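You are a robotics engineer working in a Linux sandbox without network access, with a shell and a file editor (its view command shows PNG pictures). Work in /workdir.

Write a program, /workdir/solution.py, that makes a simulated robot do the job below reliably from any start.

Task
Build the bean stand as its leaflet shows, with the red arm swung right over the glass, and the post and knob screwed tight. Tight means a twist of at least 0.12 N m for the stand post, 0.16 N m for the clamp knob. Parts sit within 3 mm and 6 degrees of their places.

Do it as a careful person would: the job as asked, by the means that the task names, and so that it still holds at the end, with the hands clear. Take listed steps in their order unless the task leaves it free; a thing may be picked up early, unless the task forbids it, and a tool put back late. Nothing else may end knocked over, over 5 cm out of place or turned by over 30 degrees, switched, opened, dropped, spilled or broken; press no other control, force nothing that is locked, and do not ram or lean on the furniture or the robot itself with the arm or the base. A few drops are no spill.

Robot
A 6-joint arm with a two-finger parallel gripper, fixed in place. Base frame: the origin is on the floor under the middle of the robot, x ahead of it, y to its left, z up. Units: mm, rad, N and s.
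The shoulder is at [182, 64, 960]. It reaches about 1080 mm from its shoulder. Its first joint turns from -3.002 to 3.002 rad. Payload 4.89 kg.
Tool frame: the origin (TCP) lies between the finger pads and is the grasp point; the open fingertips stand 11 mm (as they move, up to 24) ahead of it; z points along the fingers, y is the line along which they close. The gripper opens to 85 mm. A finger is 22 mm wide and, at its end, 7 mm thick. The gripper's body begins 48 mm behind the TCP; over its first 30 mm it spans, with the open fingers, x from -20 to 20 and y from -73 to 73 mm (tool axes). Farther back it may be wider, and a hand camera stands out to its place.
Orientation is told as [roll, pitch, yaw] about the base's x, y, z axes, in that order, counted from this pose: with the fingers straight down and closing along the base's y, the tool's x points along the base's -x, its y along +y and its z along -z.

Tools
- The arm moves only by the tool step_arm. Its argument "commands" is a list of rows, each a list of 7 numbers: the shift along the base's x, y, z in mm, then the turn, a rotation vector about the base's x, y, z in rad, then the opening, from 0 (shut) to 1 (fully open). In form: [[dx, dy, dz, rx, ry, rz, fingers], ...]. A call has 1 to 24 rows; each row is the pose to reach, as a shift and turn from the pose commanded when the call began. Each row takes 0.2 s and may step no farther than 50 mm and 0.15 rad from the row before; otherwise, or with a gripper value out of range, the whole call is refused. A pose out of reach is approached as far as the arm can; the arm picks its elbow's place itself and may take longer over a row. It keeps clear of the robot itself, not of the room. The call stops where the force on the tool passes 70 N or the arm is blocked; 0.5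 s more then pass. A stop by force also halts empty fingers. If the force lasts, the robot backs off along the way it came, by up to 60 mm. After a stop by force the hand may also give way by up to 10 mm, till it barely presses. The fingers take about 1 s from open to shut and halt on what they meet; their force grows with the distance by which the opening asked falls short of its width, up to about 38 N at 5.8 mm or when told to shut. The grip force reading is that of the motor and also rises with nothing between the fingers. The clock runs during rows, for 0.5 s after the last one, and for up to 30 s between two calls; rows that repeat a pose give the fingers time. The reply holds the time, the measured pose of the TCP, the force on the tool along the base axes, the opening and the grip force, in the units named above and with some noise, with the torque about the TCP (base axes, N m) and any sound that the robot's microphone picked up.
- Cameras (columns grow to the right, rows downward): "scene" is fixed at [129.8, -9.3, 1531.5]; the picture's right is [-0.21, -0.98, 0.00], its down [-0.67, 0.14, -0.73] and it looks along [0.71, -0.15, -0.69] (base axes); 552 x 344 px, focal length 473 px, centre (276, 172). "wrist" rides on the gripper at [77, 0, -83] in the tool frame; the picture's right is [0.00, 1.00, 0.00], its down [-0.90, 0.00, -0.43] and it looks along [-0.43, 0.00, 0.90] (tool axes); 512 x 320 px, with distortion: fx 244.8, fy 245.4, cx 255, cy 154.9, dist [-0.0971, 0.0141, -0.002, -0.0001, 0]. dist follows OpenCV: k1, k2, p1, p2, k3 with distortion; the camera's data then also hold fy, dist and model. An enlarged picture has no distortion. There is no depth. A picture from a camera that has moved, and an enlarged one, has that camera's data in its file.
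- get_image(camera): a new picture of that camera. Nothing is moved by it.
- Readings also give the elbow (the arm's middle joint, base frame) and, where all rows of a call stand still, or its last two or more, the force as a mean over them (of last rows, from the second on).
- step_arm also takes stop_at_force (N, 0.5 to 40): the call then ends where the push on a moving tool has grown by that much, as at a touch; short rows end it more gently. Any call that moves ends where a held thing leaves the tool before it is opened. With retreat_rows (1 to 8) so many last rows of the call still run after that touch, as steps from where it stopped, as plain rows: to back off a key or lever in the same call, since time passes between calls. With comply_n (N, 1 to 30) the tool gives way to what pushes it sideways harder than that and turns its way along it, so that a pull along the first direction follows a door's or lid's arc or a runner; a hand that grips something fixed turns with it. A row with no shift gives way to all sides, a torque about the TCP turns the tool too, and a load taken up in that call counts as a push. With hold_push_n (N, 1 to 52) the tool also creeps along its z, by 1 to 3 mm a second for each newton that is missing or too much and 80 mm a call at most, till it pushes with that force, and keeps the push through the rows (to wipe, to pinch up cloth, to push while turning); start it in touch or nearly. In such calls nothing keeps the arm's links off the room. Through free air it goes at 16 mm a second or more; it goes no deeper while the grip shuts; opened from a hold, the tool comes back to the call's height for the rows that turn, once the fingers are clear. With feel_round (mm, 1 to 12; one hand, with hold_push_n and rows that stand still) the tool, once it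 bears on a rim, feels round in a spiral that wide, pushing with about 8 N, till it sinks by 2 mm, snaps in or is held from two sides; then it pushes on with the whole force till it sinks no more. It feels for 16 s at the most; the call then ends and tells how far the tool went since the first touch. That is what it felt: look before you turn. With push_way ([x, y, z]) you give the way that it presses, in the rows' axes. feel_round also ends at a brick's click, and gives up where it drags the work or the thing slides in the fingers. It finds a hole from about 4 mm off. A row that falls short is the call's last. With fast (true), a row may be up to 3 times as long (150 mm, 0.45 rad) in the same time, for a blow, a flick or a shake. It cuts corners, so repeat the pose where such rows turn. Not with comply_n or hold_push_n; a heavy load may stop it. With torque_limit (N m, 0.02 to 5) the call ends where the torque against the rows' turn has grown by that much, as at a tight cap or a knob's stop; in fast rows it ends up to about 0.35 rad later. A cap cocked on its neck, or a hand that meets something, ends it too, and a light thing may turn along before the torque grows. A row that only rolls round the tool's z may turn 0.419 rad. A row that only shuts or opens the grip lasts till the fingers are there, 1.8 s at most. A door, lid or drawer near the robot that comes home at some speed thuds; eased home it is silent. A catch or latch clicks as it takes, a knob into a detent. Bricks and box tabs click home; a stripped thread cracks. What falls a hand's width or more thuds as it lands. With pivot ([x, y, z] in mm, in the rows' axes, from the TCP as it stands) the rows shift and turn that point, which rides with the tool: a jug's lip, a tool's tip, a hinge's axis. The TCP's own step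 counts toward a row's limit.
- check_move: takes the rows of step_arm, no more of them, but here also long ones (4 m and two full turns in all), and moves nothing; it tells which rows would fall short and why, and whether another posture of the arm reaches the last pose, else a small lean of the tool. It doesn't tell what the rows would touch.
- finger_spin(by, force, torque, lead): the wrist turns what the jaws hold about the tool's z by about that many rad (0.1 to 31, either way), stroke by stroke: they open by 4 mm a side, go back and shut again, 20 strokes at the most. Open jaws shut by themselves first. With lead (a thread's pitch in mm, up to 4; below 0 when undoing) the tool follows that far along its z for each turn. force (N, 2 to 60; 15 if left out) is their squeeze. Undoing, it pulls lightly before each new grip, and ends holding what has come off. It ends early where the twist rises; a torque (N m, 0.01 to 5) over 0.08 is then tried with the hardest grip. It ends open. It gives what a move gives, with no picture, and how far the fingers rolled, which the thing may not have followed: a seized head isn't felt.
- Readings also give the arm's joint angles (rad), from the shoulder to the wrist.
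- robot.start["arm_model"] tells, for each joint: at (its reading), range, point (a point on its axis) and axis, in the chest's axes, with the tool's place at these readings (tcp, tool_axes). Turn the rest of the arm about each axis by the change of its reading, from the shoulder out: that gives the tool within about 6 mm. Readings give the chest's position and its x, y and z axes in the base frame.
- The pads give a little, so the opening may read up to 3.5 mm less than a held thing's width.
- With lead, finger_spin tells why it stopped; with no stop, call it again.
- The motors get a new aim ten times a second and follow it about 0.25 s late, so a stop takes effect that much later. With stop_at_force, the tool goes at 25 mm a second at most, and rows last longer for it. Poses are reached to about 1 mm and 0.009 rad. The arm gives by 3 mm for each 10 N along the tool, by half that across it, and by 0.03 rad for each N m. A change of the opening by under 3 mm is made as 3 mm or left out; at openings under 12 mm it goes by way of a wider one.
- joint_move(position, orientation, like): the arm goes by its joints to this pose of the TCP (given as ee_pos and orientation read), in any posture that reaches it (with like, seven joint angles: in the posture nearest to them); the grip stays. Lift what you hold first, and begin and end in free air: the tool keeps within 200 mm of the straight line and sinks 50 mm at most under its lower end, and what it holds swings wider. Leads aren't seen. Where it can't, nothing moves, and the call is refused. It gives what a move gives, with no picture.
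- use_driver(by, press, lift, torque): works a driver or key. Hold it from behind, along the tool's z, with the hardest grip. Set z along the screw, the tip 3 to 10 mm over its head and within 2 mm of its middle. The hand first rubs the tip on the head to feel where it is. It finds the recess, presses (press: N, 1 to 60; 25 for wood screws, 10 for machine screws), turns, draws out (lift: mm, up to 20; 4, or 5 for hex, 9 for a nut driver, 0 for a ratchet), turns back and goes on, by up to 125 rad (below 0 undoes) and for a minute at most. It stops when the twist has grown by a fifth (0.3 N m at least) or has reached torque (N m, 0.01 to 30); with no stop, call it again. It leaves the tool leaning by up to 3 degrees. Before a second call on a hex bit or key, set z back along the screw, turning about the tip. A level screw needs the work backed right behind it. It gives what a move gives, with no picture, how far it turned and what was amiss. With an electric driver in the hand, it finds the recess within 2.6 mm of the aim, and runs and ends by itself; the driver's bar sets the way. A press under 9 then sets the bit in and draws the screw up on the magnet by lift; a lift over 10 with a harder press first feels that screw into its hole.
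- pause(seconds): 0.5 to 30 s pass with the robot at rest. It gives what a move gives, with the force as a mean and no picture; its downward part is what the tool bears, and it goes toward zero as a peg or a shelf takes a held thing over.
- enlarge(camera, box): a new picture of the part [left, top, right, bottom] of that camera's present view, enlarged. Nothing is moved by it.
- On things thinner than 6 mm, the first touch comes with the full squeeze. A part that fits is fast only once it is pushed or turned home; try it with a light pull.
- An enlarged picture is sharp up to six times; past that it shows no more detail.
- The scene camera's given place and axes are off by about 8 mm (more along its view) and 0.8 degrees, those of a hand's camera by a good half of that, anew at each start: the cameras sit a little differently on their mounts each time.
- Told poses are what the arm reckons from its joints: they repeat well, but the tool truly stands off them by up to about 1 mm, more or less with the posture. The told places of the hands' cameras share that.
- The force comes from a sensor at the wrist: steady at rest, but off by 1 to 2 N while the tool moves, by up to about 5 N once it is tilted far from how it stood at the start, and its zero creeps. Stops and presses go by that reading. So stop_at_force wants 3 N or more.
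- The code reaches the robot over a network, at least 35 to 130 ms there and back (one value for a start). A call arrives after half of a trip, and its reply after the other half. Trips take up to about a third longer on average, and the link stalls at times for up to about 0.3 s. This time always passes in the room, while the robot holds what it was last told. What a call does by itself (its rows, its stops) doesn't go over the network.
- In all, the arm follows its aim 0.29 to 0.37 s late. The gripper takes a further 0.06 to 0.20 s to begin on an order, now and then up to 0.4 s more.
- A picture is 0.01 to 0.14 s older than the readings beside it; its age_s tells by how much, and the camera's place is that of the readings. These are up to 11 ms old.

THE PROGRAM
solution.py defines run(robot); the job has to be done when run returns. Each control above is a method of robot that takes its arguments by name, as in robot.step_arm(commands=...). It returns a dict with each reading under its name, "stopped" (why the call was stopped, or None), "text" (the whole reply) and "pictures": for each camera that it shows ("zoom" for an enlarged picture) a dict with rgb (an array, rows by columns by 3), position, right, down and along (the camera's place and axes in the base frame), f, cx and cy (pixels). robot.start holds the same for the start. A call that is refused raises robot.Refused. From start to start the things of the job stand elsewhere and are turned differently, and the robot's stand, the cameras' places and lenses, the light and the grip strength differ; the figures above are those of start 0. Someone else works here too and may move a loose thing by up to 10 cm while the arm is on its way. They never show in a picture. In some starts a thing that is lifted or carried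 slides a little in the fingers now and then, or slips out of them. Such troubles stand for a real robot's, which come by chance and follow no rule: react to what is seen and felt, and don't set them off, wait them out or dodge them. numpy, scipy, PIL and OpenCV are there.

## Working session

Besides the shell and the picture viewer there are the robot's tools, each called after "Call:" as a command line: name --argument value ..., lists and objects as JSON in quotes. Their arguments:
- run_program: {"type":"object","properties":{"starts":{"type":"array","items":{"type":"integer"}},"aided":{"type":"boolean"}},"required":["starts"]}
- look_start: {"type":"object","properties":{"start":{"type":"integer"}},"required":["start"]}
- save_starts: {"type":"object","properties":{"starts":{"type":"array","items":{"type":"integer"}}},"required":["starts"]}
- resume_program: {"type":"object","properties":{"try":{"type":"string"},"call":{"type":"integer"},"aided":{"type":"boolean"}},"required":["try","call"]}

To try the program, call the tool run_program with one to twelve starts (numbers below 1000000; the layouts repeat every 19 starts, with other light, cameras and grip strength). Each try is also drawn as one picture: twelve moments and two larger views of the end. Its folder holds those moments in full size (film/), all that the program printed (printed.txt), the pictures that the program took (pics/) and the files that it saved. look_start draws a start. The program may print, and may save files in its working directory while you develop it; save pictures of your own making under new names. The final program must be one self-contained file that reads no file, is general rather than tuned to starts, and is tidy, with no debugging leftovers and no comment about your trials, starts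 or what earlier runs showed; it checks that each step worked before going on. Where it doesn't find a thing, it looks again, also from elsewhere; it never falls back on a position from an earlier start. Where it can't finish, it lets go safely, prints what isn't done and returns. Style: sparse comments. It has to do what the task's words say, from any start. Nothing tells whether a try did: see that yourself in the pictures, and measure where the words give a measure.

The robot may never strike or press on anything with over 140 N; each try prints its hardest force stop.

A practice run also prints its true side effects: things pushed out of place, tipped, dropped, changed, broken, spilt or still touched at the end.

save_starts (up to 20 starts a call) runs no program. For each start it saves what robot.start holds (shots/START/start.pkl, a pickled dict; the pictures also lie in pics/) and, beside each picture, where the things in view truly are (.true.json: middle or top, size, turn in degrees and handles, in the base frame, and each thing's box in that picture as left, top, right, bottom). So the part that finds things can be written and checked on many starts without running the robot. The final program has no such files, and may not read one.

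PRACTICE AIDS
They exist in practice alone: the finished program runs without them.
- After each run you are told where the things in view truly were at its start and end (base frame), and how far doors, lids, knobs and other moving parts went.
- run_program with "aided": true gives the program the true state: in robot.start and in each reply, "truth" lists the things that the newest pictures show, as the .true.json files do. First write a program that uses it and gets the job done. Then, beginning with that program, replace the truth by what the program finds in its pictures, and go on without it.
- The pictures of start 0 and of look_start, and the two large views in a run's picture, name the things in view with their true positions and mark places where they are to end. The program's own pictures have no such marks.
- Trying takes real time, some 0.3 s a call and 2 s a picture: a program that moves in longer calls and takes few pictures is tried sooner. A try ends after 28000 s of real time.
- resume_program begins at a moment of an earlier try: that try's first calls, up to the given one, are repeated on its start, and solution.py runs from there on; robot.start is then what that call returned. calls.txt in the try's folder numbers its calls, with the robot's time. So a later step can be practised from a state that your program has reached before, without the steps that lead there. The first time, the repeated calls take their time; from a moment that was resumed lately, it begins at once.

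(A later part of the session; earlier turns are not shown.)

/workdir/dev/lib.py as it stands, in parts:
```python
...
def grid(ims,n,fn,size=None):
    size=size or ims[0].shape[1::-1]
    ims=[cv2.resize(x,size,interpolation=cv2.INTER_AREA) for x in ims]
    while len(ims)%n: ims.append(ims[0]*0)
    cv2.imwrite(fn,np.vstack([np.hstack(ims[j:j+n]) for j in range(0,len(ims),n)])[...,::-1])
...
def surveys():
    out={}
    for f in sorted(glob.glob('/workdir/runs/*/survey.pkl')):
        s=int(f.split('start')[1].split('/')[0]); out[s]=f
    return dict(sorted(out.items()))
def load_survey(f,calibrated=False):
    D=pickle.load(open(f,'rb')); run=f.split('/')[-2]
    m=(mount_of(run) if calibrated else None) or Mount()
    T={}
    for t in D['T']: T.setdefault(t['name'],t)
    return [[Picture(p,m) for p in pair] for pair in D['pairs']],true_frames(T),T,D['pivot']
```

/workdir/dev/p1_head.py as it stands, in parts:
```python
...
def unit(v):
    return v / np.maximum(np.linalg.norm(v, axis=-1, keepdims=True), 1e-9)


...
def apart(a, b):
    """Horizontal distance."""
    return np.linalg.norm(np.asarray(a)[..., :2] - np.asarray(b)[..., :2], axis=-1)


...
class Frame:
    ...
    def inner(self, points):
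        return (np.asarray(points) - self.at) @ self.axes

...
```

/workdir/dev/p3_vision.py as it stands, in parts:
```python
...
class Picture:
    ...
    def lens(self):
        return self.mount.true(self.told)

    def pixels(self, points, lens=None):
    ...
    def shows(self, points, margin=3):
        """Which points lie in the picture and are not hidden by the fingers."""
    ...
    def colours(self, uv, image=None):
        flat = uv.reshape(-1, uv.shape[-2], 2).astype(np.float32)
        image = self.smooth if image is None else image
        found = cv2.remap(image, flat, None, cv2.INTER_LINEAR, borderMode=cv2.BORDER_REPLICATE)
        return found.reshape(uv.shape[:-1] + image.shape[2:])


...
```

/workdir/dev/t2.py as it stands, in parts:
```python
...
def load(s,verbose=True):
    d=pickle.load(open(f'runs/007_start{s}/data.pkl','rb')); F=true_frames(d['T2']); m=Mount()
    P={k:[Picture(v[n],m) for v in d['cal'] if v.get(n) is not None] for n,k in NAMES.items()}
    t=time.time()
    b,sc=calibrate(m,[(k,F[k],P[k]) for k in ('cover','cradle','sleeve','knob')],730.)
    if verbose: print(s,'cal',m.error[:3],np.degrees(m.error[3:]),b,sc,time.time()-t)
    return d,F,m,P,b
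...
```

```bash
cd /workdir; sed -n 250,490p dev/p7_job.py
```

```text
        return SHAPES[name].height - grasp.tips + 45

    def choose_place(self, name, hold):
        seat, home = SEATS[name], self.home(name)
        yaws = [home.yaw - (tool_frame(pose_for(hold, home.at, 0.0)) @ hold).yaw] if name == "arm" else None
        sweep = (0.0, -0.9, -1.8, -2.6) if seat.turns else (0.0,)
        in_line = [other for other in self.done if apart(self.frames[other].at, home.at) < 15]
        relief = self.relief([name, "base", *in_line])
        return self.choose_yaw(relief, hold, home.at, GRASPS[name].width + 14, self.hover(name), yaws, sweep)

    def vantage(self, name, pose, mouth):
        """A pose near the given one from which the held part hides little of this one about its mouth."""
        shape, frame, relief = SHAPES[name], self.frames[name], self.relief()
        best = (-1, None)
        for back, side in [(45, 0), (30, 0), (30, 35), (30, -35), (0, 50), (0, -50), (-25, 55), (-25, -55), (0, 0)]:
            shifted = pose + [*(heading(pose[3]) * back + heading(pose[3] + np.pi / 2) * side), 0, 0]
            shifted[2] += max(relief.rise(tool_frame(shifted).outer(self.carried())) - 10, 0)
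            if self.linkage.spare(shifted) < 0:
                continue
            tool = tool_frame(shifted)
            points = outline(self.expected_view(tool, self.hand.opening), shape, frame, self.screens(name, tool))[0]
            seen = np.sum(np.linalg.norm(frame.outer(points) - mouth, axis=1) < 40)
            best = max(best, (seen * (1 - abs(side) / 500 - (shifted[2] - pose[2]) / 300), shifted),
                       key=lambda choice: choice[0])
        if best[1] is None:
            raise Trouble(f"no way to look at the {name}")
        return best[1]

    def choose_grasp(self, name, grasp):
        """The hold and the yaw for taking a part, such that it can be put in as it is held."""
        frame, relief = self.frames[name], self.relief([name])
        best = (np.inf, None, None)
        for tilt in (0.0,) if SEATS[name].turns else (0.0, 0.15, -0.15, 0.3, -0.3, 0.42, -0.42, 0.52, 0.62, 0.72):
            for flip in (False, True) if name == "arm" else (False,):
                cost = 12 * abs(tilt) + 2 * flip
                if cost + 5 > best[0]:
                    continue
                hold = in_hand(grasp, tilt, flip)
                yaws = [frame.yaw - np.pi * flip] if name == "arm" else None
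                taking, yaw = self.choose_yaw(relief, hold, frame.at, min(grasp.width + 22, FULL_OPENING),
                                              self.look_height(name), yaws,
                                              sight=frame.at + UP * SHAPES[name].height)
                if yaw is not None:
                    cost += taking + (0 if name in self.done else self.choose_place(name, hold)[0])
                    best = min(best, (cost, hold, yaw), key=lambda choice: choice[0])
        if best[1] is None:
            raise Trouble(f"no way to take the {name}")
        return best[1:]

    # ---- handling

    def straddle(self, name, hold, yaw, opening):
        """Comes down round a standing part with open fingers, looking at it on the way."""
        hand = self.hand
        hand.grip(min(opening, FULL_OPENING))
        above = np.array([0, 0, self.look_height(name), 0, 0])
        self.travel(pose_for(hold, self.frames[name].at, yaw) + above)
        before = self.frames[name]
        moved_by_truth(self, name)
        frame = self.measure(name, 6.0)
        turn = wrap(frame.yaw - before.yaw) * (name == "arm")
        goal = pose_for(hold, frame.at, yaw + turn)
        hand.go(goal + above, goal + above - [0, 0, 35, 0, 0])
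        if not hand.go(goal, stop_at_force=6):
            raise Trouble(f"the fingers met something on the way down to the {name}")
        if name not in self.done:
            again = self.measure(name, 3.0)
            if apart(again.at, frame.at) > 2.5:
                raise Trouble(f"the {name} has moved")

    def pick(self, name):
        hand, grasp = self.hand, GRASPS[name]
        hold, yaw = self.choose_grasp(name, grasp)
        self.straddle(name, hold, yaw, grasp.width + 22)
        hand.grip(grasp.shut)
        log("gripped", name, hand.measured.inner(self.frames[name].at) - hold.at, hand.opening, hand.reading["gripper_force"], hand.pose[3:])
        if abs(hand.opening - grasp.width + 0.8) > 3:
            raise Trouble(f"the fingers missed the {name}")
        self.held, self.hold = name, hold

    def bring(self, name):
        """Brings the held part to just over its seat. Returns the yaw to put it in with."""
        hand, seat = self.hand, SEATS[name]
        yaw = self.choose_place(name, self.hold)[1]
        if yaw is None:
            raise Trouble(f"no way to put the {name} in as it is held")
        guide = "rod" if name == "cover" else seat.on
        over = pose_for(self.hold, self.home(name).at + UP * self.hover(name), yaw)
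        self.travel(self.vantage(guide, over, self.mouth(name)))
        for other in dict.fromkeys(["base"] * (name == "arm") + [seat.on, guide]):
            self.measure(other)
        self.measure_hold()
        if name == "arm":
            yaw += wrap(self.home(name).yaw - (tool_frame(pose_for(self.hold, UP, yaw)) @ self.hold).yaw)
        goal = pose_for(self.hold, self.mouth(name) + UP * 4, yaw)
        above = [*goal[:2], hand.pose[2], *goal[3:]]
        hand.go(above, *[goal] * (name != "rod"), step=20)
        part = self.measure_hold()
        log("over seat", name, part.at - self.mouth(name), np.degrees(part.axes[:2, 2]), goal[3:])
        return yaw

    def insert(self, name):
        hand, seat = self.hand, SEATS[name]
        yaw = self.bring(name)
        home, mouth = self.home(name), self.mouth(name)
        hand.go(pose_for(self.hold, mouth + UP * 3, yaw), step=5, stop_at_force=6)
        way = unit(home.at - mouth)
        for attempt in range(4):
            depth = (home.at - (hand.measured @ self.hold).at) @ way + 4
            if attempt % 2 == 0:
                hand.go(hand.pose + [*(way * depth), 0, 0], step=5, stop_at_force=8, comply_n=1.5)
            else:
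                hand.follow([hand.pose] * 4, hold_push_n=8, feel_round=1.5 + attempt, push_way=[*map(float, way)])
            hand.adopt()
            short = (hand.measured @ self.hold).at - home.at
            log("inserted", name, attempt, short, hand.reading["contact_force"])
            if short[2] < seat.turns * THREAD_PITCH + 3.5:
                break
        else:
            raise Trouble(f"the {name} did not go in")
        self.held = None
        self.frames[name] = home
        self.done.append(name)
        if seat.turns:
            self.run_down(2 * np.pi * seat.turns - 1.8)
            if name == "knob":
                self.twist(SNUG)
        hand.grip(GRASPS[name].width + 14)
        hand.go(hand.raised(self.look_height(name) - 15 + 25 * (name in ("sleeve", "cover"))), step=20)
        frame = self.measure(name, 3.0)
        log("placed", name, frame.at - home.at, np.degrees(frame.axes[:2, 2]), np.degrees(wrap(frame.yaw - home.yaw)))

    def run_down(self, angle):
        """Spins the held part down the free length of its thread."""
        while angle > 0.3:
            reading = self.robot.finger_spin(by=min(angle, 15.6), force=25, torque=0.08, lead=THREAD_PITCH)
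            self.hand.reading = reading
            self.hand.adopt()
            log(reading["text"].splitlines()[-2:], self.hand.pose)
            if "stopped" in reading["text"]:
                return
            angle -= float(reading["fingers rolled"])

    def felt_twist(self, pauses=2):
        readings = [self.hand.reading] + [self.robot.pause(seconds=0.5) for _ in range(pauses)]
        return float(np.mean([reading["moment"][2] for reading in readings]))

    def twist(self, torque, enough=np.inf):
        """Turns what stands between the open fingers, step by step, until it resists with that torque.

        Where the fingers slip first, a twist that stays over enough will do.
        """
        hand = self.hand
        opening = hand.opening
        first = self.linkage.bearing(hand.pose) + 1.6
        advance = -np.array([0, 0, THREAD_PITCH / (2 * np.pi), 1, 0])
        for _ in range(3):
            hand.go([*hand.pose[:3], first, 0.0])
            rest, felt = self.felt_twist(5), [0.0] * 4
            hand.grip(0)
            while hand.pose[3] > first - 3.2:
                hand.go(hand.pose + advance * (0.22 if felt[-1] < 0.09 else 0.08))
                felt.append(self.felt_twist() - rest)
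                if felt[-1] > torque or min(felt[-4:]) > enough:
                    log("  twist", np.array(felt[4:]), hand.reading["contact_force"])
                    hand.grip(opening)
                    return felt[-1]
            log("  twist on", np.array(felt[4:]), hand.reading["contact_force"])
            hand.grip(opening)
        raise Trouble("the thread does not take")

    def tighten(self, name):
        grasp = POST_BY_ITS_BODY if name == "post" else GRASPS[name]
        hold = in_hand(grasp, 0.0)
        yaw = self.choose_place(name, hold)[1]
        self.straddle(name, hold, yaw, grasp.width + 14)
        twist = self.twist(FIRM, 1.2 * TIGHT[name])
        self.hand.go(self.hand.raised(self.look_height(name)), step=20)
        log("tightened", name, twist, true_yaws(self.robot))
        self.measure("base")
        frame = self.measure(name)
        log("placed", name, frame.at - self.home(name).at)

    def swing_arm(self):
        """Swings the arm over the glass, if it has turned away."""
        hand, lead = self.hand, 0.0
        for attempt in range(4):
            hold, yaw = self.choose_grasp("arm", ARM_BY_ITS_RING)
            self.travel(self.linkage.within_reach(
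                pose_for(hold, self.frames["arm"].at, yaw) + [0, 0, self.look_height("arm") + 20, 0, 0]))
            self.measure("base")
            arm = upright(self.frames["arm"].at, self.frames["arm"].yaw)
            picture = self.picture_of(SHAPES["arm"], arm, 25)
            turns = combinations(0, 0, [-1, 0, 1], 0, [0, 0.025, 0.05], np.arange(-0.3, 0.3, 0.008))
            self.frames["arm"] = search(picture, SHAPES["arm"], arm, turns, 1.2, self.screens("arm", picture.tool), arm)
            off = wrap(self.home("arm").yaw - self.measure("arm", 1.5).yaw)
            log("arm off by", np.degrees(off), true_yaws(self.robot))
            if abs(off) < 0.012 + 0.003 * attempt:
                return
            lead += np.clip(off, -0.02, 0.02) * (attempt > 0)
            self.straddle("arm", hold, yaw + wrap(self.frames["arm"].yaw - arm.yaw), ARM_BY_ITS_RING.width + 14)
            hand.grip(0)
            hub = self.frames["arm"].at
            off = wrap(self.home("arm").yaw - self.frames["arm"].yaw)
            arc = [pose_for(hold, hub, hand.pose[3] + turn) for turn in np.linspace(0, off + lead, 6)]
            hand.follow(arc + arc[-1:], stop_at_force=6)
            hand.grip(ARM_BY_ITS_RING.width + 14)
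            self.frames["arm"] = moved(self.frames["arm"], np.array([0, 0, 0, 0, 0, off]))
        raise Trouble("the arm does not stay over the glass")

    def calibrate_camera(self):
        """Looks at a few round parts from many sides to learn how the camera sits."""
        names = ("cover", "cradle", "knob", "sleeve")
        name = min(names, key=lambda n: abs(apart(self.frames[n].at, self.linkage.pivot) - 600) + 25 * names.index(n))
        target = self.frames[name].at
        bearing = self.linkage.bearing(target)
        pictures = {n: [] for n in names}
        for yaw, tilt, distance, back in [(0, 0, 330, 0.1), (0, -0.35, 260, 0.0), (-1.5, 0, 230, 0), (-1.5, 0.45, 330, 0),
                                          (0, 0.45, 230, 0), (0, 0, 170, 0), (1.5, 0, 330, 0.1), (1.5, 0.45, 230, 0),
                                          (2.8, 0, 230, 0), (2.8, 0.45, 330, 0)]:
            pose = np.array([0, 0, 0, bearing + yaw, tilt])
            sight = unit(LENS_AXES[2] - back * LENS_AXES[1])
            pose[:3] = target - tool_frame(pose).outer(LENS_AT + distance * sight)
            if self.linkage.spare(pose) < 5 or self.relief().clearance(tool_frame(pose).outer(hand_points(85))) < 22:
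                continue
            try:
                self.travel(pose)
            except Trouble as trouble:
                log(trouble)
                continue
            whole = self.expected_view(self.hand.measured, self.hand.opening)
            seen = [n for n in names if whole.shows(self.frames[n].outer(circle(36, 15))).all()]
            for n in sorted(seen, key=lambda n: (n != name, len(pictures[n])))[:2]:
                pictures[n].append(self.picture_of(SHAPES[n], self.frames[n], 12))
        sightings = [(n, self.frames[n], pictures[n]) for n in names if len(pictures[n]) > 1]
        bench, scatter = calibrate(self.mount, sightings, self.bench)
        log("calibrated", self.mount.error[:3], np.degrees(self.mount.error[3:]), bench, scatter, [(n, len(p)) for n, _, p in sightings])
        for frame in self.frames.values():
            frame.at[2] += bench - self.bench
        self.bench = bench
```

```bash
cd /workdir; cat dev/aided_main.py dev/debug.py dev/lib.py dev/mk.sh dev/sum.sh dev/notes.py dev/t9.py; ls runs | tail -30; ls shots
```

```text
def run(robot):
    try:
        run1(Spy(robot))
    except Exception as e:
        log(traceback.format_exc()); print('FAILED', repr(e))
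def run1(robot):
    job = Job(robot)
    job.frames = true_frames(robot.start['truth'])
    P, Q = job.frames['post'].at, job.frames['rod'].at
    v = unit((Q - P) * [1, 1, 0]); u = np.cross(v, UP); O = P * [1, 1, 0] + UP * 730
    pts = [O + u * a + v * (250 + h * 0.55) + UP * h for a in np.arange(-46, 380, 4) for h in np.arange(0, 266, 4)]
    pts += [O + u * a + v * b + UP * 35 for a in np.arange(-25, 26, 3) for b in np.arange(-30, 160, 3)]
    job.fixtures = np.array(pts)
    job.hand.go([*job.hand.pose[:2], 1080, 0, 0])
    pairs = []
    for i, r in enumerate((440, 620, 800)):
        for az in (-0.25, 0.13, 0.51)[::1 if i % 2 == 0 else -1]:
            pair = []
            for side in (-20, 20)[::1 if i % 2 == 0 else -1]:
                at = job.linkage.pivot + r * heading(az) + side * heading(az + np.pi / 2)
                job.hand.go([*at[:2], 1080, az, 0], step=48)
                pair.append(robot.get_image(camera='wrist')['pictures']['wrist'])
            pairs.append(pair)
    pickle.dump(dict(pairs=pairs, T=robot.start['truth'] + robot.get_image(camera='scene')['truth'], pivot=job.linkage.pivot), open('survey.pkl', 'wb'))
    job.calibrate_camera()
    for name in SEATS:
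        try:
            try:
                job.pick(name)
            except Trouble as t:
                log("RETRY", t, job.hand.reading['t'])
                job.hand.grip(GRASPS[name].width + 22)
                job.hand.go(job.linkage.within_reach(job.hand.raised(130)))
                try: moved_by_truth(job, name)
                except Trouble: pass
                job.pick(name)
            job.insert(name)
            if name == "knob":
                job.swing_arm()
            if SEATS[name].turns:
                job.tighten(name)
            if name == "knob":
                job.swing_arm()
        except Dropped:
            print("DROPPED", name)
            log("DROPPED", name, job.hand.reading['t'], job.hand.pose, job.hand.reading['text'].splitlines()[-2:])
            robot.pause(seconds=3)
            log("DROPPED at", [t for c in ('scene', 'wrist') for t in robot.get_image(camera=c)['truth'] if NAMES.get(t['name']) == name][:1], "from", job.frames[name].at, "to", job.home(name).at)
            return
    job.hand.go(job.hand.raised(20))
    print("ALL DONE")

import pickle, time, traceback
np.set_printoptions(precision=2, suppress=True, linewidth=200)
_N = [0]
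def log(*a):
    with open('log.txt', 'a') as f:
        print(*[round(float(x), 2) if isinstance(x, (float, np.floating)) else x for x in a], file=f)
def note(kind, name, pic, shape, frame, share, others, *more):
    _N[0] += 1
    log(f"  [{_N[0]}]", kind, name, frame.at, share, *more)
    im = cv2.resize((255 * (pic.rgb / 255) ** 0.8).astype('u1'), None, fx=1.5, fy=1.5, interpolation=cv2.INTER_CUBIC)
    for u in outline(pic, shape, frame, others)[1]:
        cv2.circle(im, tuple(np.round(((u + .5) * 1.5 - .5) * 16).astype(int)), 16, (0, 255, 0), -1, cv2.LINE_AA, 4)
    cv2.putText(im, f"{_N[0]} {kind} {name} {share:.2f}", (5, 25), 0, 0.9, (255, 0, 255), 2)
    cv2.imwrite(f"n{_N[0]:03d}_{kind}_{name}.jpg", im[..., ::-1])
NAMES={'stand base':'base','glass cradle':'cradle','measuring glass':'glass','spacer sleeve':'sleeve','swing arm':'arm','bean hopper':'hopper','stopper rod':'rod','hopper cover':'cover','stand post':'post','clamp knob':'knob'}
def true_frames(T):
    out={}
    for t in T:
        k=NAMES.get(t['name'])
        if not k: continue
        yaw=np.radians(t['yaw']); p=np.array([*t['centre'][:2],t['foot_top_z'][0]])
        if k=='base': p=p-55*heading(yaw)
        if k=='arm': p=p-53*heading(yaw)
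        out[k]=upright(p,yaw)
    return out
def true_yaws(robot):
    d = {NAMES.get(t['name']): t for t in robot.get_image(camera='wrist').get('truth', [])}
    return {n: d[n]['yaw'] for n in ('base', 'post', 'arm', 'knob') if n in d}
def moved_by_truth(job, name):
    T = true_frames(job.robot.get_image(camera='wrist')['truth'])
    for n, f in T.items():
        if n not in job.done and apart(f.at, job.frames[n].at) > 6:
            log("MOVED", n, f.at - job.frames[n].at, np.degrees(wrap(f.yaw - job.frames[n].yaw)), "while going for", name)
            job.frames[n] = upright([*f.at[:2], job.frames[n].at[2]], f.yaw)
            if n == name: raise Trouble("moved")
STD = 't,ee_pos,orientation,contact_force,moment,grip_width,gripper_force,joint angles,elbow,chest position,chest axes,mean force'.split(',')
class Spy:
    def __init__(self, robot): self.r = robot; self.n = 0
    def __getattr__(self, k):
        v = getattr(self.r, k)
        if k in ('start', 'Refused'): return v
        def call(**kw):
            out = v(**kw); self.n += 1
            if out.get('stopped') and 'as much as was asked' not in out['stopped'] and 'it sank' not in out['stopped']:
                log("STOP", self.n, k, out.get('t'), out.get('ee_pos'), out['stopped'][:170])
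            with open('texts.txt', 'a') as f:
                print(self.n, k, out.get('t'), out.get('ee_pos'), out.get('contact_force'), out.get('grip_width'), {a: b for a, b in kw.items() if a != 'commands'}, [l for l in out['text'].splitlines() if l.split(':')[0] not in STD and not l.startswith(('joints allow', 'stops so')) and k not in ('enlarge', 'get_image')], file=f)
            snd = [l for l in out['text'].splitlines() if 'sound' in l or 'heard' in l]
            if snd: log("SOUND", self.n, k, out.get('t'), snd)
            return out
        return call
import glob,pickle,sys,time
import numpy as np
np.set_printoptions(precision=2,suppress=True,linewidth=200)
for _f in sorted(glob.glob('/workdir/dev/p[0-9]_*.py')): exec(compile(open(_f).read(),_f,'exec'))
NAMES={'stand base':'base','glass cradle':'cradle','measuring glass':'glass','spacer sleeve':'sleeve','swing arm':'arm','bean hopper':'hopper','stopper rod':'rod','hopper cover':'cover','stand post':'post','clamp knob':'knob'}
def true_frames(T):
    out={}
    for n,k in NAMES.items():
        if n not in T: continue
        t=T[n]; yaw=np.radians(t['yaw']); p=np.array([*t['centre'][:2],t['foot_top_z'][0]])
        if k=='base': p=p-55*heading(yaw)
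        if k=='arm': p=p-53*heading(yaw)
        out[k]=upright(p,yaw)
    return out
def draw(pic,shape,frame,s=2,col=(0,255,0),im=None,others=()):
    if im is None: im=cv2.resize((255*(pic.rgb/255)**0.8).astype('u1'),None,fx=s,fy=s,interpolation=cv2.INTER_CUBIC)
    p,uv,n=outline(pic,shape,frame,others)
    for u in uv: cv2.circle(im,tuple(np.round(((u+.5)*s-.5)*16).astype(int)),16,col,-1,cv2.LINE_AA,4)
    return im
def grid(ims,n,fn,size=None):
    size=size or ims[0].shape[1::-1]
    ims=[cv2.resize(x,size,interpolation=cv2.INTER_AREA) for x in ims]
    while len(ims)%n: ims.append(ims[0]*0)
    cv2.imwrite(fn,np.vstack([np.hstack(ims[j:j+n]) for j in range(0,len(ims),n)])[...,::-1])
import json,os
def saved(run,mount,opening=85):
    out=[]
    for f in sorted(glob.glob(f'/workdir/runs/{run}/pics/*_zoom.json')+glob.glob(f'/workdir/runs/{run}/pics/*_wrist.json')):
        d=json.load(open(f)); d['rgb']=cv2.imread(f[:-4]+'png')[...,::-1]; out.append(Picture(d,mount,opening)); out[-1].file=os.path.basename(f)
    return out
def noted(run,i,m,opening):
    P=[p for p in saved(run,m,opening) if 'zoom' in p.file]
    ref=cv2.resize(cv2.imread(glob.glob(f'/workdir/runs/{run}/n{i:03d}_*.jpg')[0]),(64,40),interpolation=cv2.INTER_AREA)[...,::-1].astype(float)
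    return min(P,key=lambda p:np.abs(cv2.resize(255*(p.rgb/255)**.8,(64,40),interpolation=cv2.INTER_AREA)-ref).mean())
def mount_of(run):
    for fn in ('log.txt','printed.txt'):
        if os.path.exists(f'/workdir/runs/{run}/{fn}'):
            for l in open(f'/workdir/runs/{run}/{fn}'):
                if l.startswith('calibrated'):
                    v=[float(x) for x in re.findall(r'-?\d+\.\d*',l)[:6]]; m=Mount(); m.error=np.r_[v[:3],np.radians(v[3:])]; return m
def surveys():
    out={}
    for f in sorted(glob.glob('/workdir/runs/*/survey.pkl')):
        s=int(f.split('start')[1].split('/')[0]); out[s]=f
    return dict(sorted(out.items()))
def load_survey(f,calibrated=False):
    D=pickle.load(open(f,'rb')); run=f.split('/')[-2]
    m=(mount_of(run) if calibrated else None) or Mount()
    T={}
    for t in D['T']: T.setdefault(t['name'],t)
    return [[Picture(p,m) for p in pair] for pair in D['pairs']],true_frames(T),T,D['pivot']
cd /workdir; cat dev/p[0-9]_*.py dev/debug.py dev/${1:-aided_main}.py > solution.py; python3 -m py_compile solution.py
for d in /workdir/runs/$1*; do echo "== $d"; grep -E "${2:-inserted [a-z]* [123]|STOP|SOUND|MOVED|DROPPED|RETRY|Trouble|Error}" $d/log.txt | cut -c1-${3:-260}; done; date
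import sys,glob,cv2,numpy as np
d=sys.argv[1]; ids=[]
for a in sys.argv[2:]:
    ids+=list(range(int(a.split('-')[0]),int(a.split('-')[-1])+1))
f=[x for i in ids for x in glob.glob(f'/workdir/runs/{d}/n{i:03d}_*.jpg')]
n=2 if len(f)<=4 else 3 if len(f)<=12 else 4
w={2:640,3:512,4:400}[n]
ims=[cv2.resize(cv2.imread(x),(w,w*5//8),interpolation=cv2.INTER_AREA) for x in f]
while len(ims)%n: ims.append(ims[0]*0)
cv2.imwrite('/workdir/v/a.png',np.vstack([np.hstack(ims[j:j+n]) for j in range(0,len(ims),n)]))
exec(open('/workdir/dev/lib.py').read())
SP={'base':[(40,25,14),(40,-25,14),(100,0,14),(-20,0,14)],'cradle':[(0,0,3),(10,0,3),(-10,0,3),(0,10,3)],'glass':[(0,0,30),(10,0,60)],'post':[(0,0,60),(0,0,100)],'sleeve':[(9,0,30),(-9,0,30),(0,9,30),(0,0,20)],'arm':[(30,0,14),(50,0,14),(70,0,14)],'knob':[(0,0,21),(8,0,21),(-8,0,21)],'hopper':[(26,0,85),(-26,0,85),(0,26,85),(0,0,60)],'rod':[(0,0,50),(0,0,80),(0,0,100)],'cover':[(20,0,10),(-20,0,10),(0,20,10),(0,-20,10)]}
R={k:[] for k in SP}
for s,f in surveys().items():
    pairs,F,T,piv=load_survey(f,True)
    px=np.vstack([p[0].smooth[:200:4,::4].reshape(-1,3) for p in pairs[:6]])
    b=px.mean(1); sel=px[b>np.percentile(b,50)]; white=np.median(sel,0)
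    print(s,len(F),white,end=' | ')
    for n,fr in F.items():
        for p,_ in pairs:
            w=fr.outer(np.array(SP[n],float))
            if p.shows(w).all() and apart(p.lens.at,fr.at)<250:
                c=np.log((p.colours(p.pixels(w)[None])[0]/white)+0.05)
                R[n]+=[[x.mean(),x[0]-x[1],x[2]-x[1]] for x in c]
print()
for n,v in R.items():
    v=np.array(v); print(n,len(v),*[np.percentile(v[:,i],[3,50,97]) for i in range(3)])
016_start9
017_start0
017_start13
017_start4
017_start9
018_start4
019_start23
019_start28
019_start32
020_start19
020_start20
020_start21
020_start22
021_start20
022_start22
022_start24
022_start25
022_start26
022_start27
022_start29
022_start30
023_start22
023_start24
023_start31
023_start33
023_start34
023_start35
023_start36
023_start37
024_start22
0
1
10
11
12
13
14
15
16
17
18
2
3
4
5
6
7
8
9
```

```bash
cd /workdir; cat > dev/t10.py <<'E'
exec(open('/workdir/dev/lib.py').read())
S=surveys()
s=int(sys.argv[1])
pairs,F,T,piv=load_survey(S[s],True)
ims=[p[0].rgb.astype('u1') for p in pairs]
grid(ims,3,'/workdir/v/a.png')
for n,f in F.items(): print(n,f.at,round(float(apart(f.at,piv))),round(float(np.arctan2(*(f.at-piv)[1::-1])),2))
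print(list(T))
E
python3 dev/t10.py 24; python3 - <<'E'
import json
for s in range(19):
    import glob
    f=glob.glob(f'/workdir/shots/{s}/*')
    if s==0: print(f, glob.glob('/workdir/shots/0/pics/*'))
E
```

```text
base [804.11 109.89 730.  ] 752 0.15
cradle [ 853. -135.  730.] 805 -0.17
glass [923. -64. 730.] 866 -0.07
sleeve [690.  62. 730.] 633 0.1
arm [810.14 -65.85 730.  ] 753 -0.09
hopper [613. 197. 730.] 587 0.34
rod [649. 140. 754.] 606 0.23
cover [ 697. -142.  730.] 653 -0.22
post [608.  99. 734.] 557 0.18
knob [631.  -2. 730.] 571 -0.0
['stand base', 'glass cradle', 'measuring glass', 'spacer sleeve', 'swing arm', 'bean hopper', 'stopper rod', 'hopper cover', 'stand post', 'clamp knob', 'blue bulb adapter', 'green bulb adapter', 'lamp strip leaflet', 'bean stand leaflet', 'blue bulb']
['/workdir/shots/0/start.pkl', '/workdir/shots/0/pics'] ['/workdir/shots/0/pics/000_wrist.true.json', '/workdir/shots/0/pics/000_scene.png', '/workdir/shots/0/pics/000_wrist.json', '/workdir/shots/0/pics/000_scene.json', '/workdir/shots/0/pics/000_scene.true.json', '/workdir/shots/0/pics/000_wrist.png']
```

View /workdir/v/a.png

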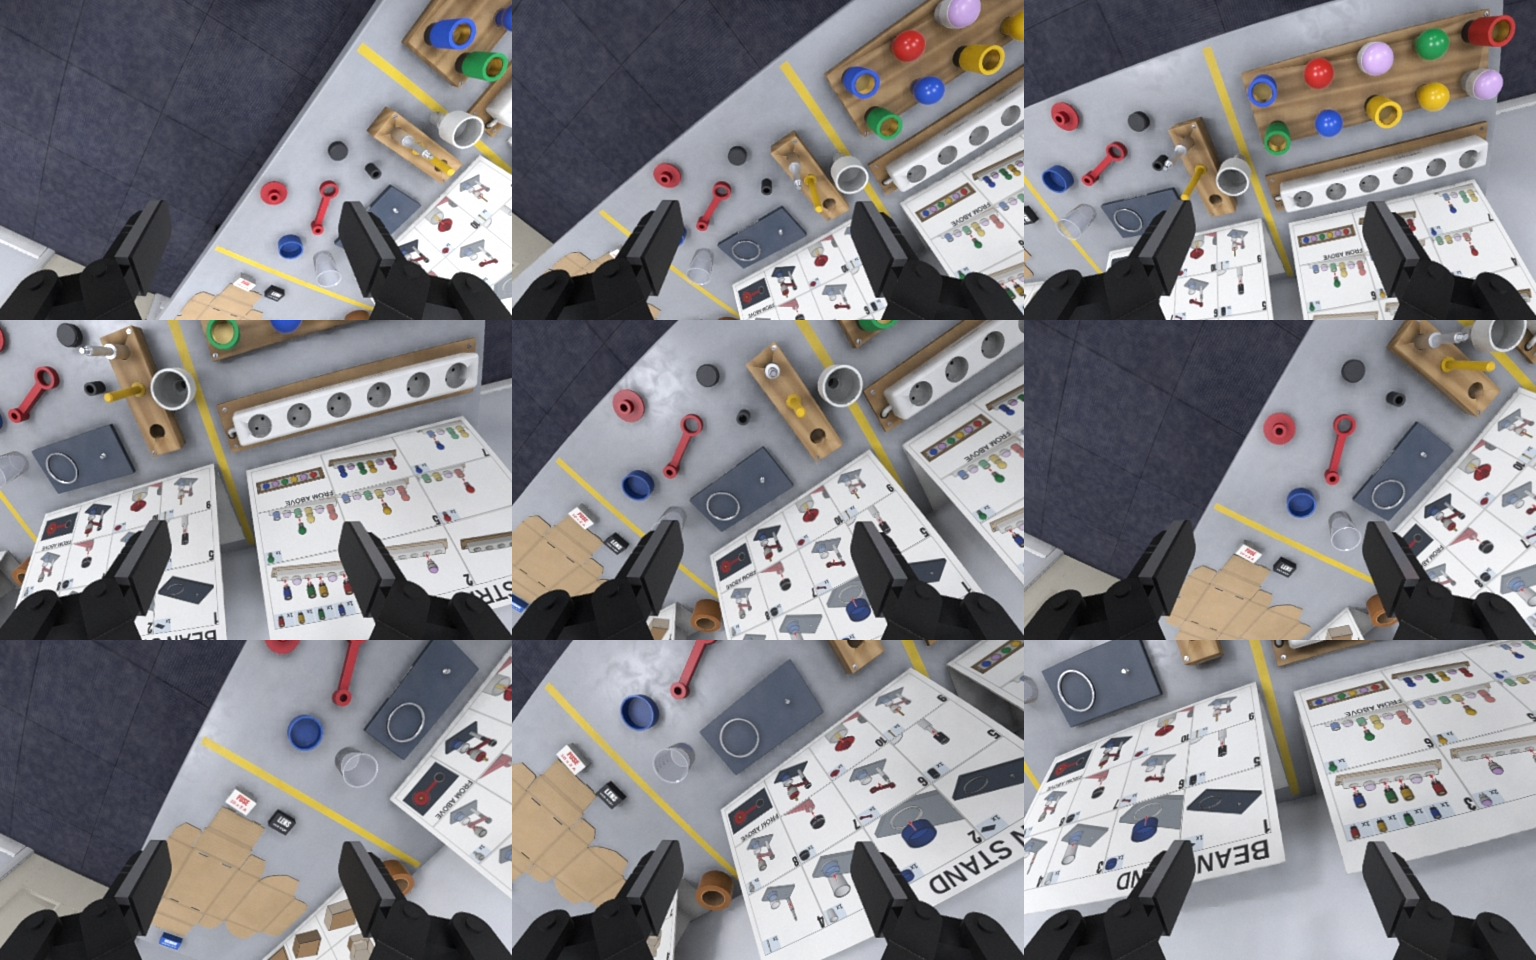

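View /workdir/start0/pics/000_scene.png

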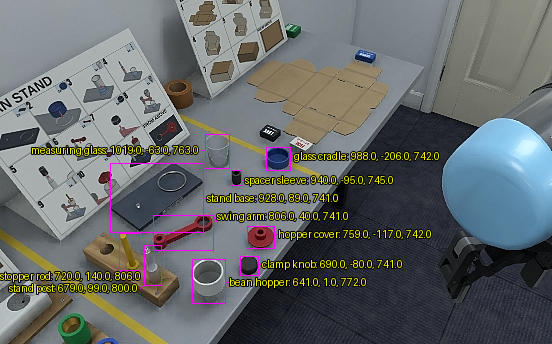

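```bash
cd /workdir; cat > dev/t11.py <<'E'
exec(open('/workdir/dev/lib.py').read())
S=surveys()
u=np.array([1,-1,0])/2**.5; v=np.array([1,1,0])/2**.5
for s,f in S.items():
    pairs,F,T,piv=load_survey(f,True)
    r=[apart(x.at,piv) for x in F.values()]; az=[np.arctan2(*(x.at-piv)[1::-1]) for x in F.values()]
    U=[(x.at-piv)@u for x in F.values()]; V=[(x.at-piv)@v for x in F.values()]
    L=T.get('bean stand leaflet')
    print(s,len(F),'r',int(min(r)),int(max(r)),'az %.2f %.2f'%(min(az),max(az)),'U',int(min(U)),int(max(U)),'V',int(min(V)),int(max(V)),'post',int((F['post'].at-piv)@u),int((F['post'].at-piv)@v),'leaf',L and (int((np.array(L['centre'])-piv)@u),int((np.array(L['centre'])-piv)@v),L['yaw']), 'base yaw',round(np.degrees(F['base'].yaw)),'arm',round(np.degrees(F['arm'].yaw)), piv[:2])
ims=[cv2.imread(f'/workdir/shots/{s}/pics/000_scene.png')[...,::-1] for s in range(19)]
ims=[pickle.load(open(f'/workdir/shots/{s}/start.pkl','rb'))['pictures']['scene']['rgb'] for s in range(19)]
grid(ims,4,'/workdir/v/a.png',(414,258))
E
python3 dev/t11.py
```

```text
19 10 r 581 961 az -0.22 0.21 U 367 801 V 388 682 post 367 507 leaf None base yaw -51 arm -70 [60.  -0.1]
20 10 r 530 908 az -0.22 0.48 U 210 671 V 394 673 post 268 457 leaf (461, 799, -45.0) base yaw -57 arm -43 [59.9  0.1]
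21 10 r 548 950 az -0.32 0.34 U 276 769 V 321 580 post 367 407 leaf (521, 750, -45.0) base yaw -50 arm -45 [60.  -0.1]
22 10 r 477 868 az -0.36 0.13 U 317 741 V 254 548 post 317 356 leaf (517, 706, -45.0) base yaw -36 arm 57 [60.1  0.1]
23 10 r 446 949 az -0.20 0.26 U 267 762 V 325 603 post 267 407 leaf (431, 753, -45.0) base yaw -38 arm -59 [60.2  0. ]
24 10 r 557 865 az -0.22 0.34 U 251 656 V 350 604 post 317 457 leaf (459, 782, -43.0) base yaw -45 arm 158 [59.8 -0.1]
25 10 r 481 884 az -0.14 0.39 U 195 704 V 427 660 post 267 507 leaf (499, 840, -46.0) base yaw 130 arm -38 [60.1  0.1]
26 10 r 526 973 az -0.19 0.27 U 286 694 V 420 681 post 317 507 leaf (542, 849, -47.0) base yaw -46 arm 112 [60.  -0.2]
27 10 r 506 911 az -0.17 0.50 U 150 678 V 358 609 post 217 457 leaf (341, 792, -49.0) base yaw -53 arm -73 [59.9 -0.2]
28 10 r 464 1005 az -0.32 0.13 U 283 833 V 316 583 post 367 407 leaf (531, 755, -45.0) base yaw 149 arm 14 [59.9  0.1]
29 10 r 553 970 az -0.38 0.05 U 417 840 V 309 560 post 417 407 leaf None base yaw -46 arm -58 [60.  0.]
30 10 r 598 887 az -0.07 0.59 U 144 565 V 473 753 post 217 557 leaf (402, 905, -45.0) base yaw -68 arm 50 [60.1  0. ]
31 10 r 567 1010 az -0.22 0.29 U 289 744 V 419 686 post 367 507 leaf None base yaw -63 arm -52 [60.  -0.2]
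32 10 r 542 969 az -0.26 0.39 U 291 798 V 450 755 post 367 557 leaf None base yaw -44 arm -56 [60.  0.]
33 10 r 449 961 az -0.31 0.34 U 282 751 V 326 599 post 367 407 leaf (499, 758, -45.0) base yaw 127 arm -74 [59.9 -0.1]
34 10 r 516 888 az -0.35 0.36 U 255 736 V 330 595 post 317 408 leaf (502, 755, -45.0) base yaw -47 arm -58 [60.  0.]
35 10 r 474 1013 az -0.21 0.37 U 292 782 V 357 667 post 317 457 leaf (501, 806, -45.0) base yaw -30 arm -42 [60.1 -0.1]
36 10 r 454 885 az -0.34 0.36 U 265 743 V 310 590 post 317 408 leaf (502, 756, -45.0) base yaw -48 arm -36 [59.9 -0.1]
37 10 r 506 908 az -0.18 0.52 U 174 673 V 378 652 post 216 457 leaf (409, 807, -45.0) base yaw -50 arm 113 [60.1 -0.1]
```

View /workdir/v/a.png

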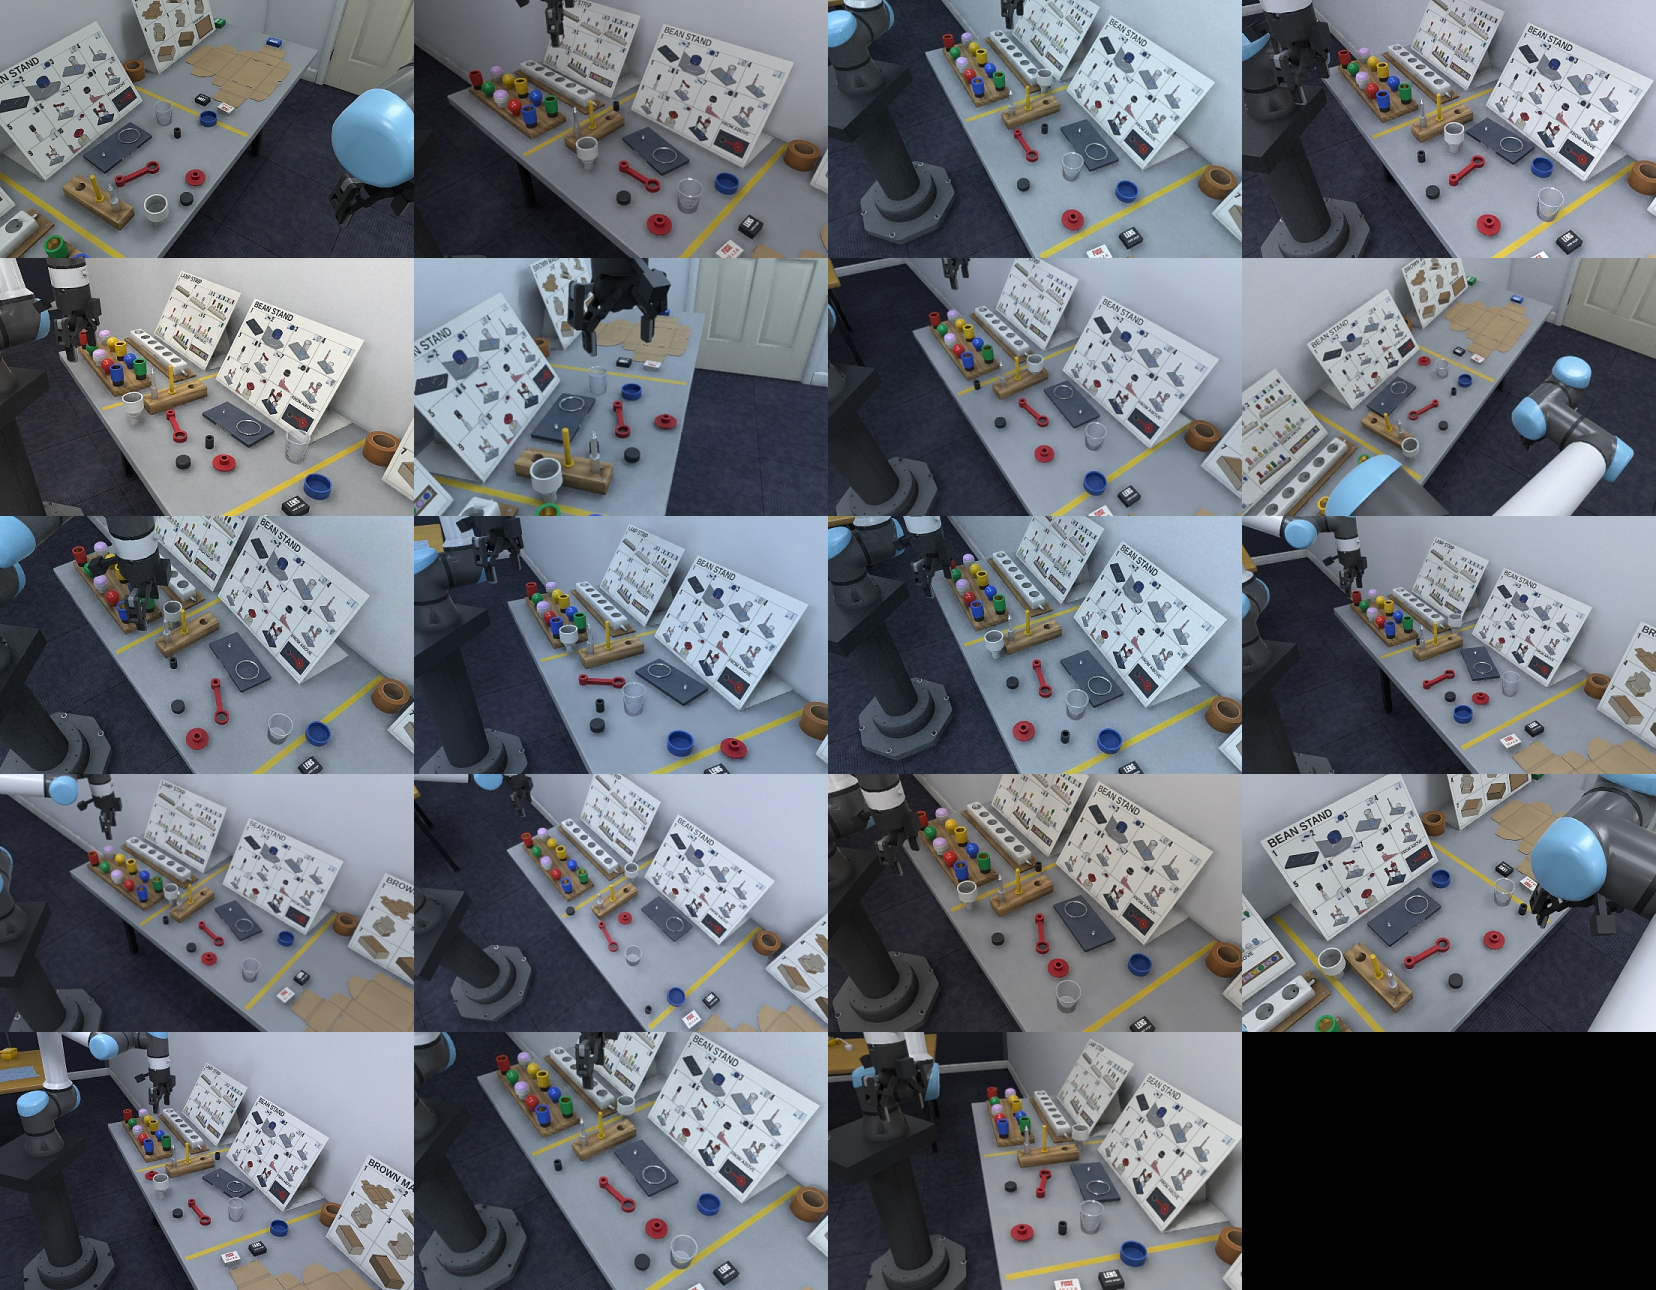

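```bash
cd /workdir; cat > dev/t12.py <<'E'
exec(open('/workdir/dev/lib.py').read())
def stereo(a,b):
    base=b.lens.at-a.lens.at; B=np.linalg.norm(base)
    right=base/B; down=unit(np.cross(a.lens.axes[:,2],right)); axes=np.c_[right,down,np.cross(right,down)]
    f=a.focal[0]; W,H=560,340
    u,v=np.meshgrid(np.arange(W)-W/2,np.arange(H)-H/2)
    rays=np.stack([u/f,v/f,np.ones_like(u)],-1)@axes.T
    ims=[]
    for p in (a,b):
        uv=p.pixels(p.lens.at+300*rays)
        g=p.colours(uv,p.rgb)
        ims.append(np.pad(np.clip(g*(160/np.percentile(a.rgb,80)),0,255).astype('u1'),((0,0),(64,0),(0,0)),mode='edge'))
    m=cv2.StereoSGBM_create(0,64,5,P1=8*3*25,P2=32*3*25,disp12MaxDiff=1,uniquenessRatio=10,speckleWindowSize=80,speckleRange=1,mode=cv2.STEREO_SGBM_MODE_HH)
    d=m.compute(*ims)[:,64:]/16
    pts=a.lens.at+rays*(f*B/np.maximum(d,1))[...,None]
    ok=(d>8)&a.shows(pts,4)&b.shows(pts,4)
    return pts,ok,ims[0][:,64:]
S=surveys()
s=int(sys.argv[1])
pairs,F,T,piv=load_survey(S[s],int(sys.argv[2]))
out=[]
for a,b in pairs[:6]:
    t=time.time(); pts,ok,im=stereo(a,b)
    z=pts[...,2]; zz=z[ok]; h,e=np.histogram(zz,np.arange(500,1000,3)); print(time.time()-t,e[h.argmax()]+1.5,np.median(zz[abs(zz-e[h.argmax()])<12]))
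    c=cv2.applyColorMap(np.clip((z-700)*255/300,0,255).astype('u1'),cv2.COLORMAP_TURBO)[...,::-1].copy(); c[~ok]=0
    if a.lens.inner(b.lens.at)[0]<0: im=im[::-1,::-1]; c=c[::-1,::-1]
    out+=[im,c]
grid(out,4,'/workdir/v/a.png',(420,255))
E
python3 dev/t12.py 24 0
```

```text
0.6630804538726807 726.5 727.3496197140423
0.6412134170532227 762.5 760.4497871631547
0.6471085548400879 729.5 731.1191240951164
0.5828037261962891 738.5 737.0228483348722
0.5082371234893799 729.5 729.741521192844
0.6454932689666748 735.5 734.022614731096
```

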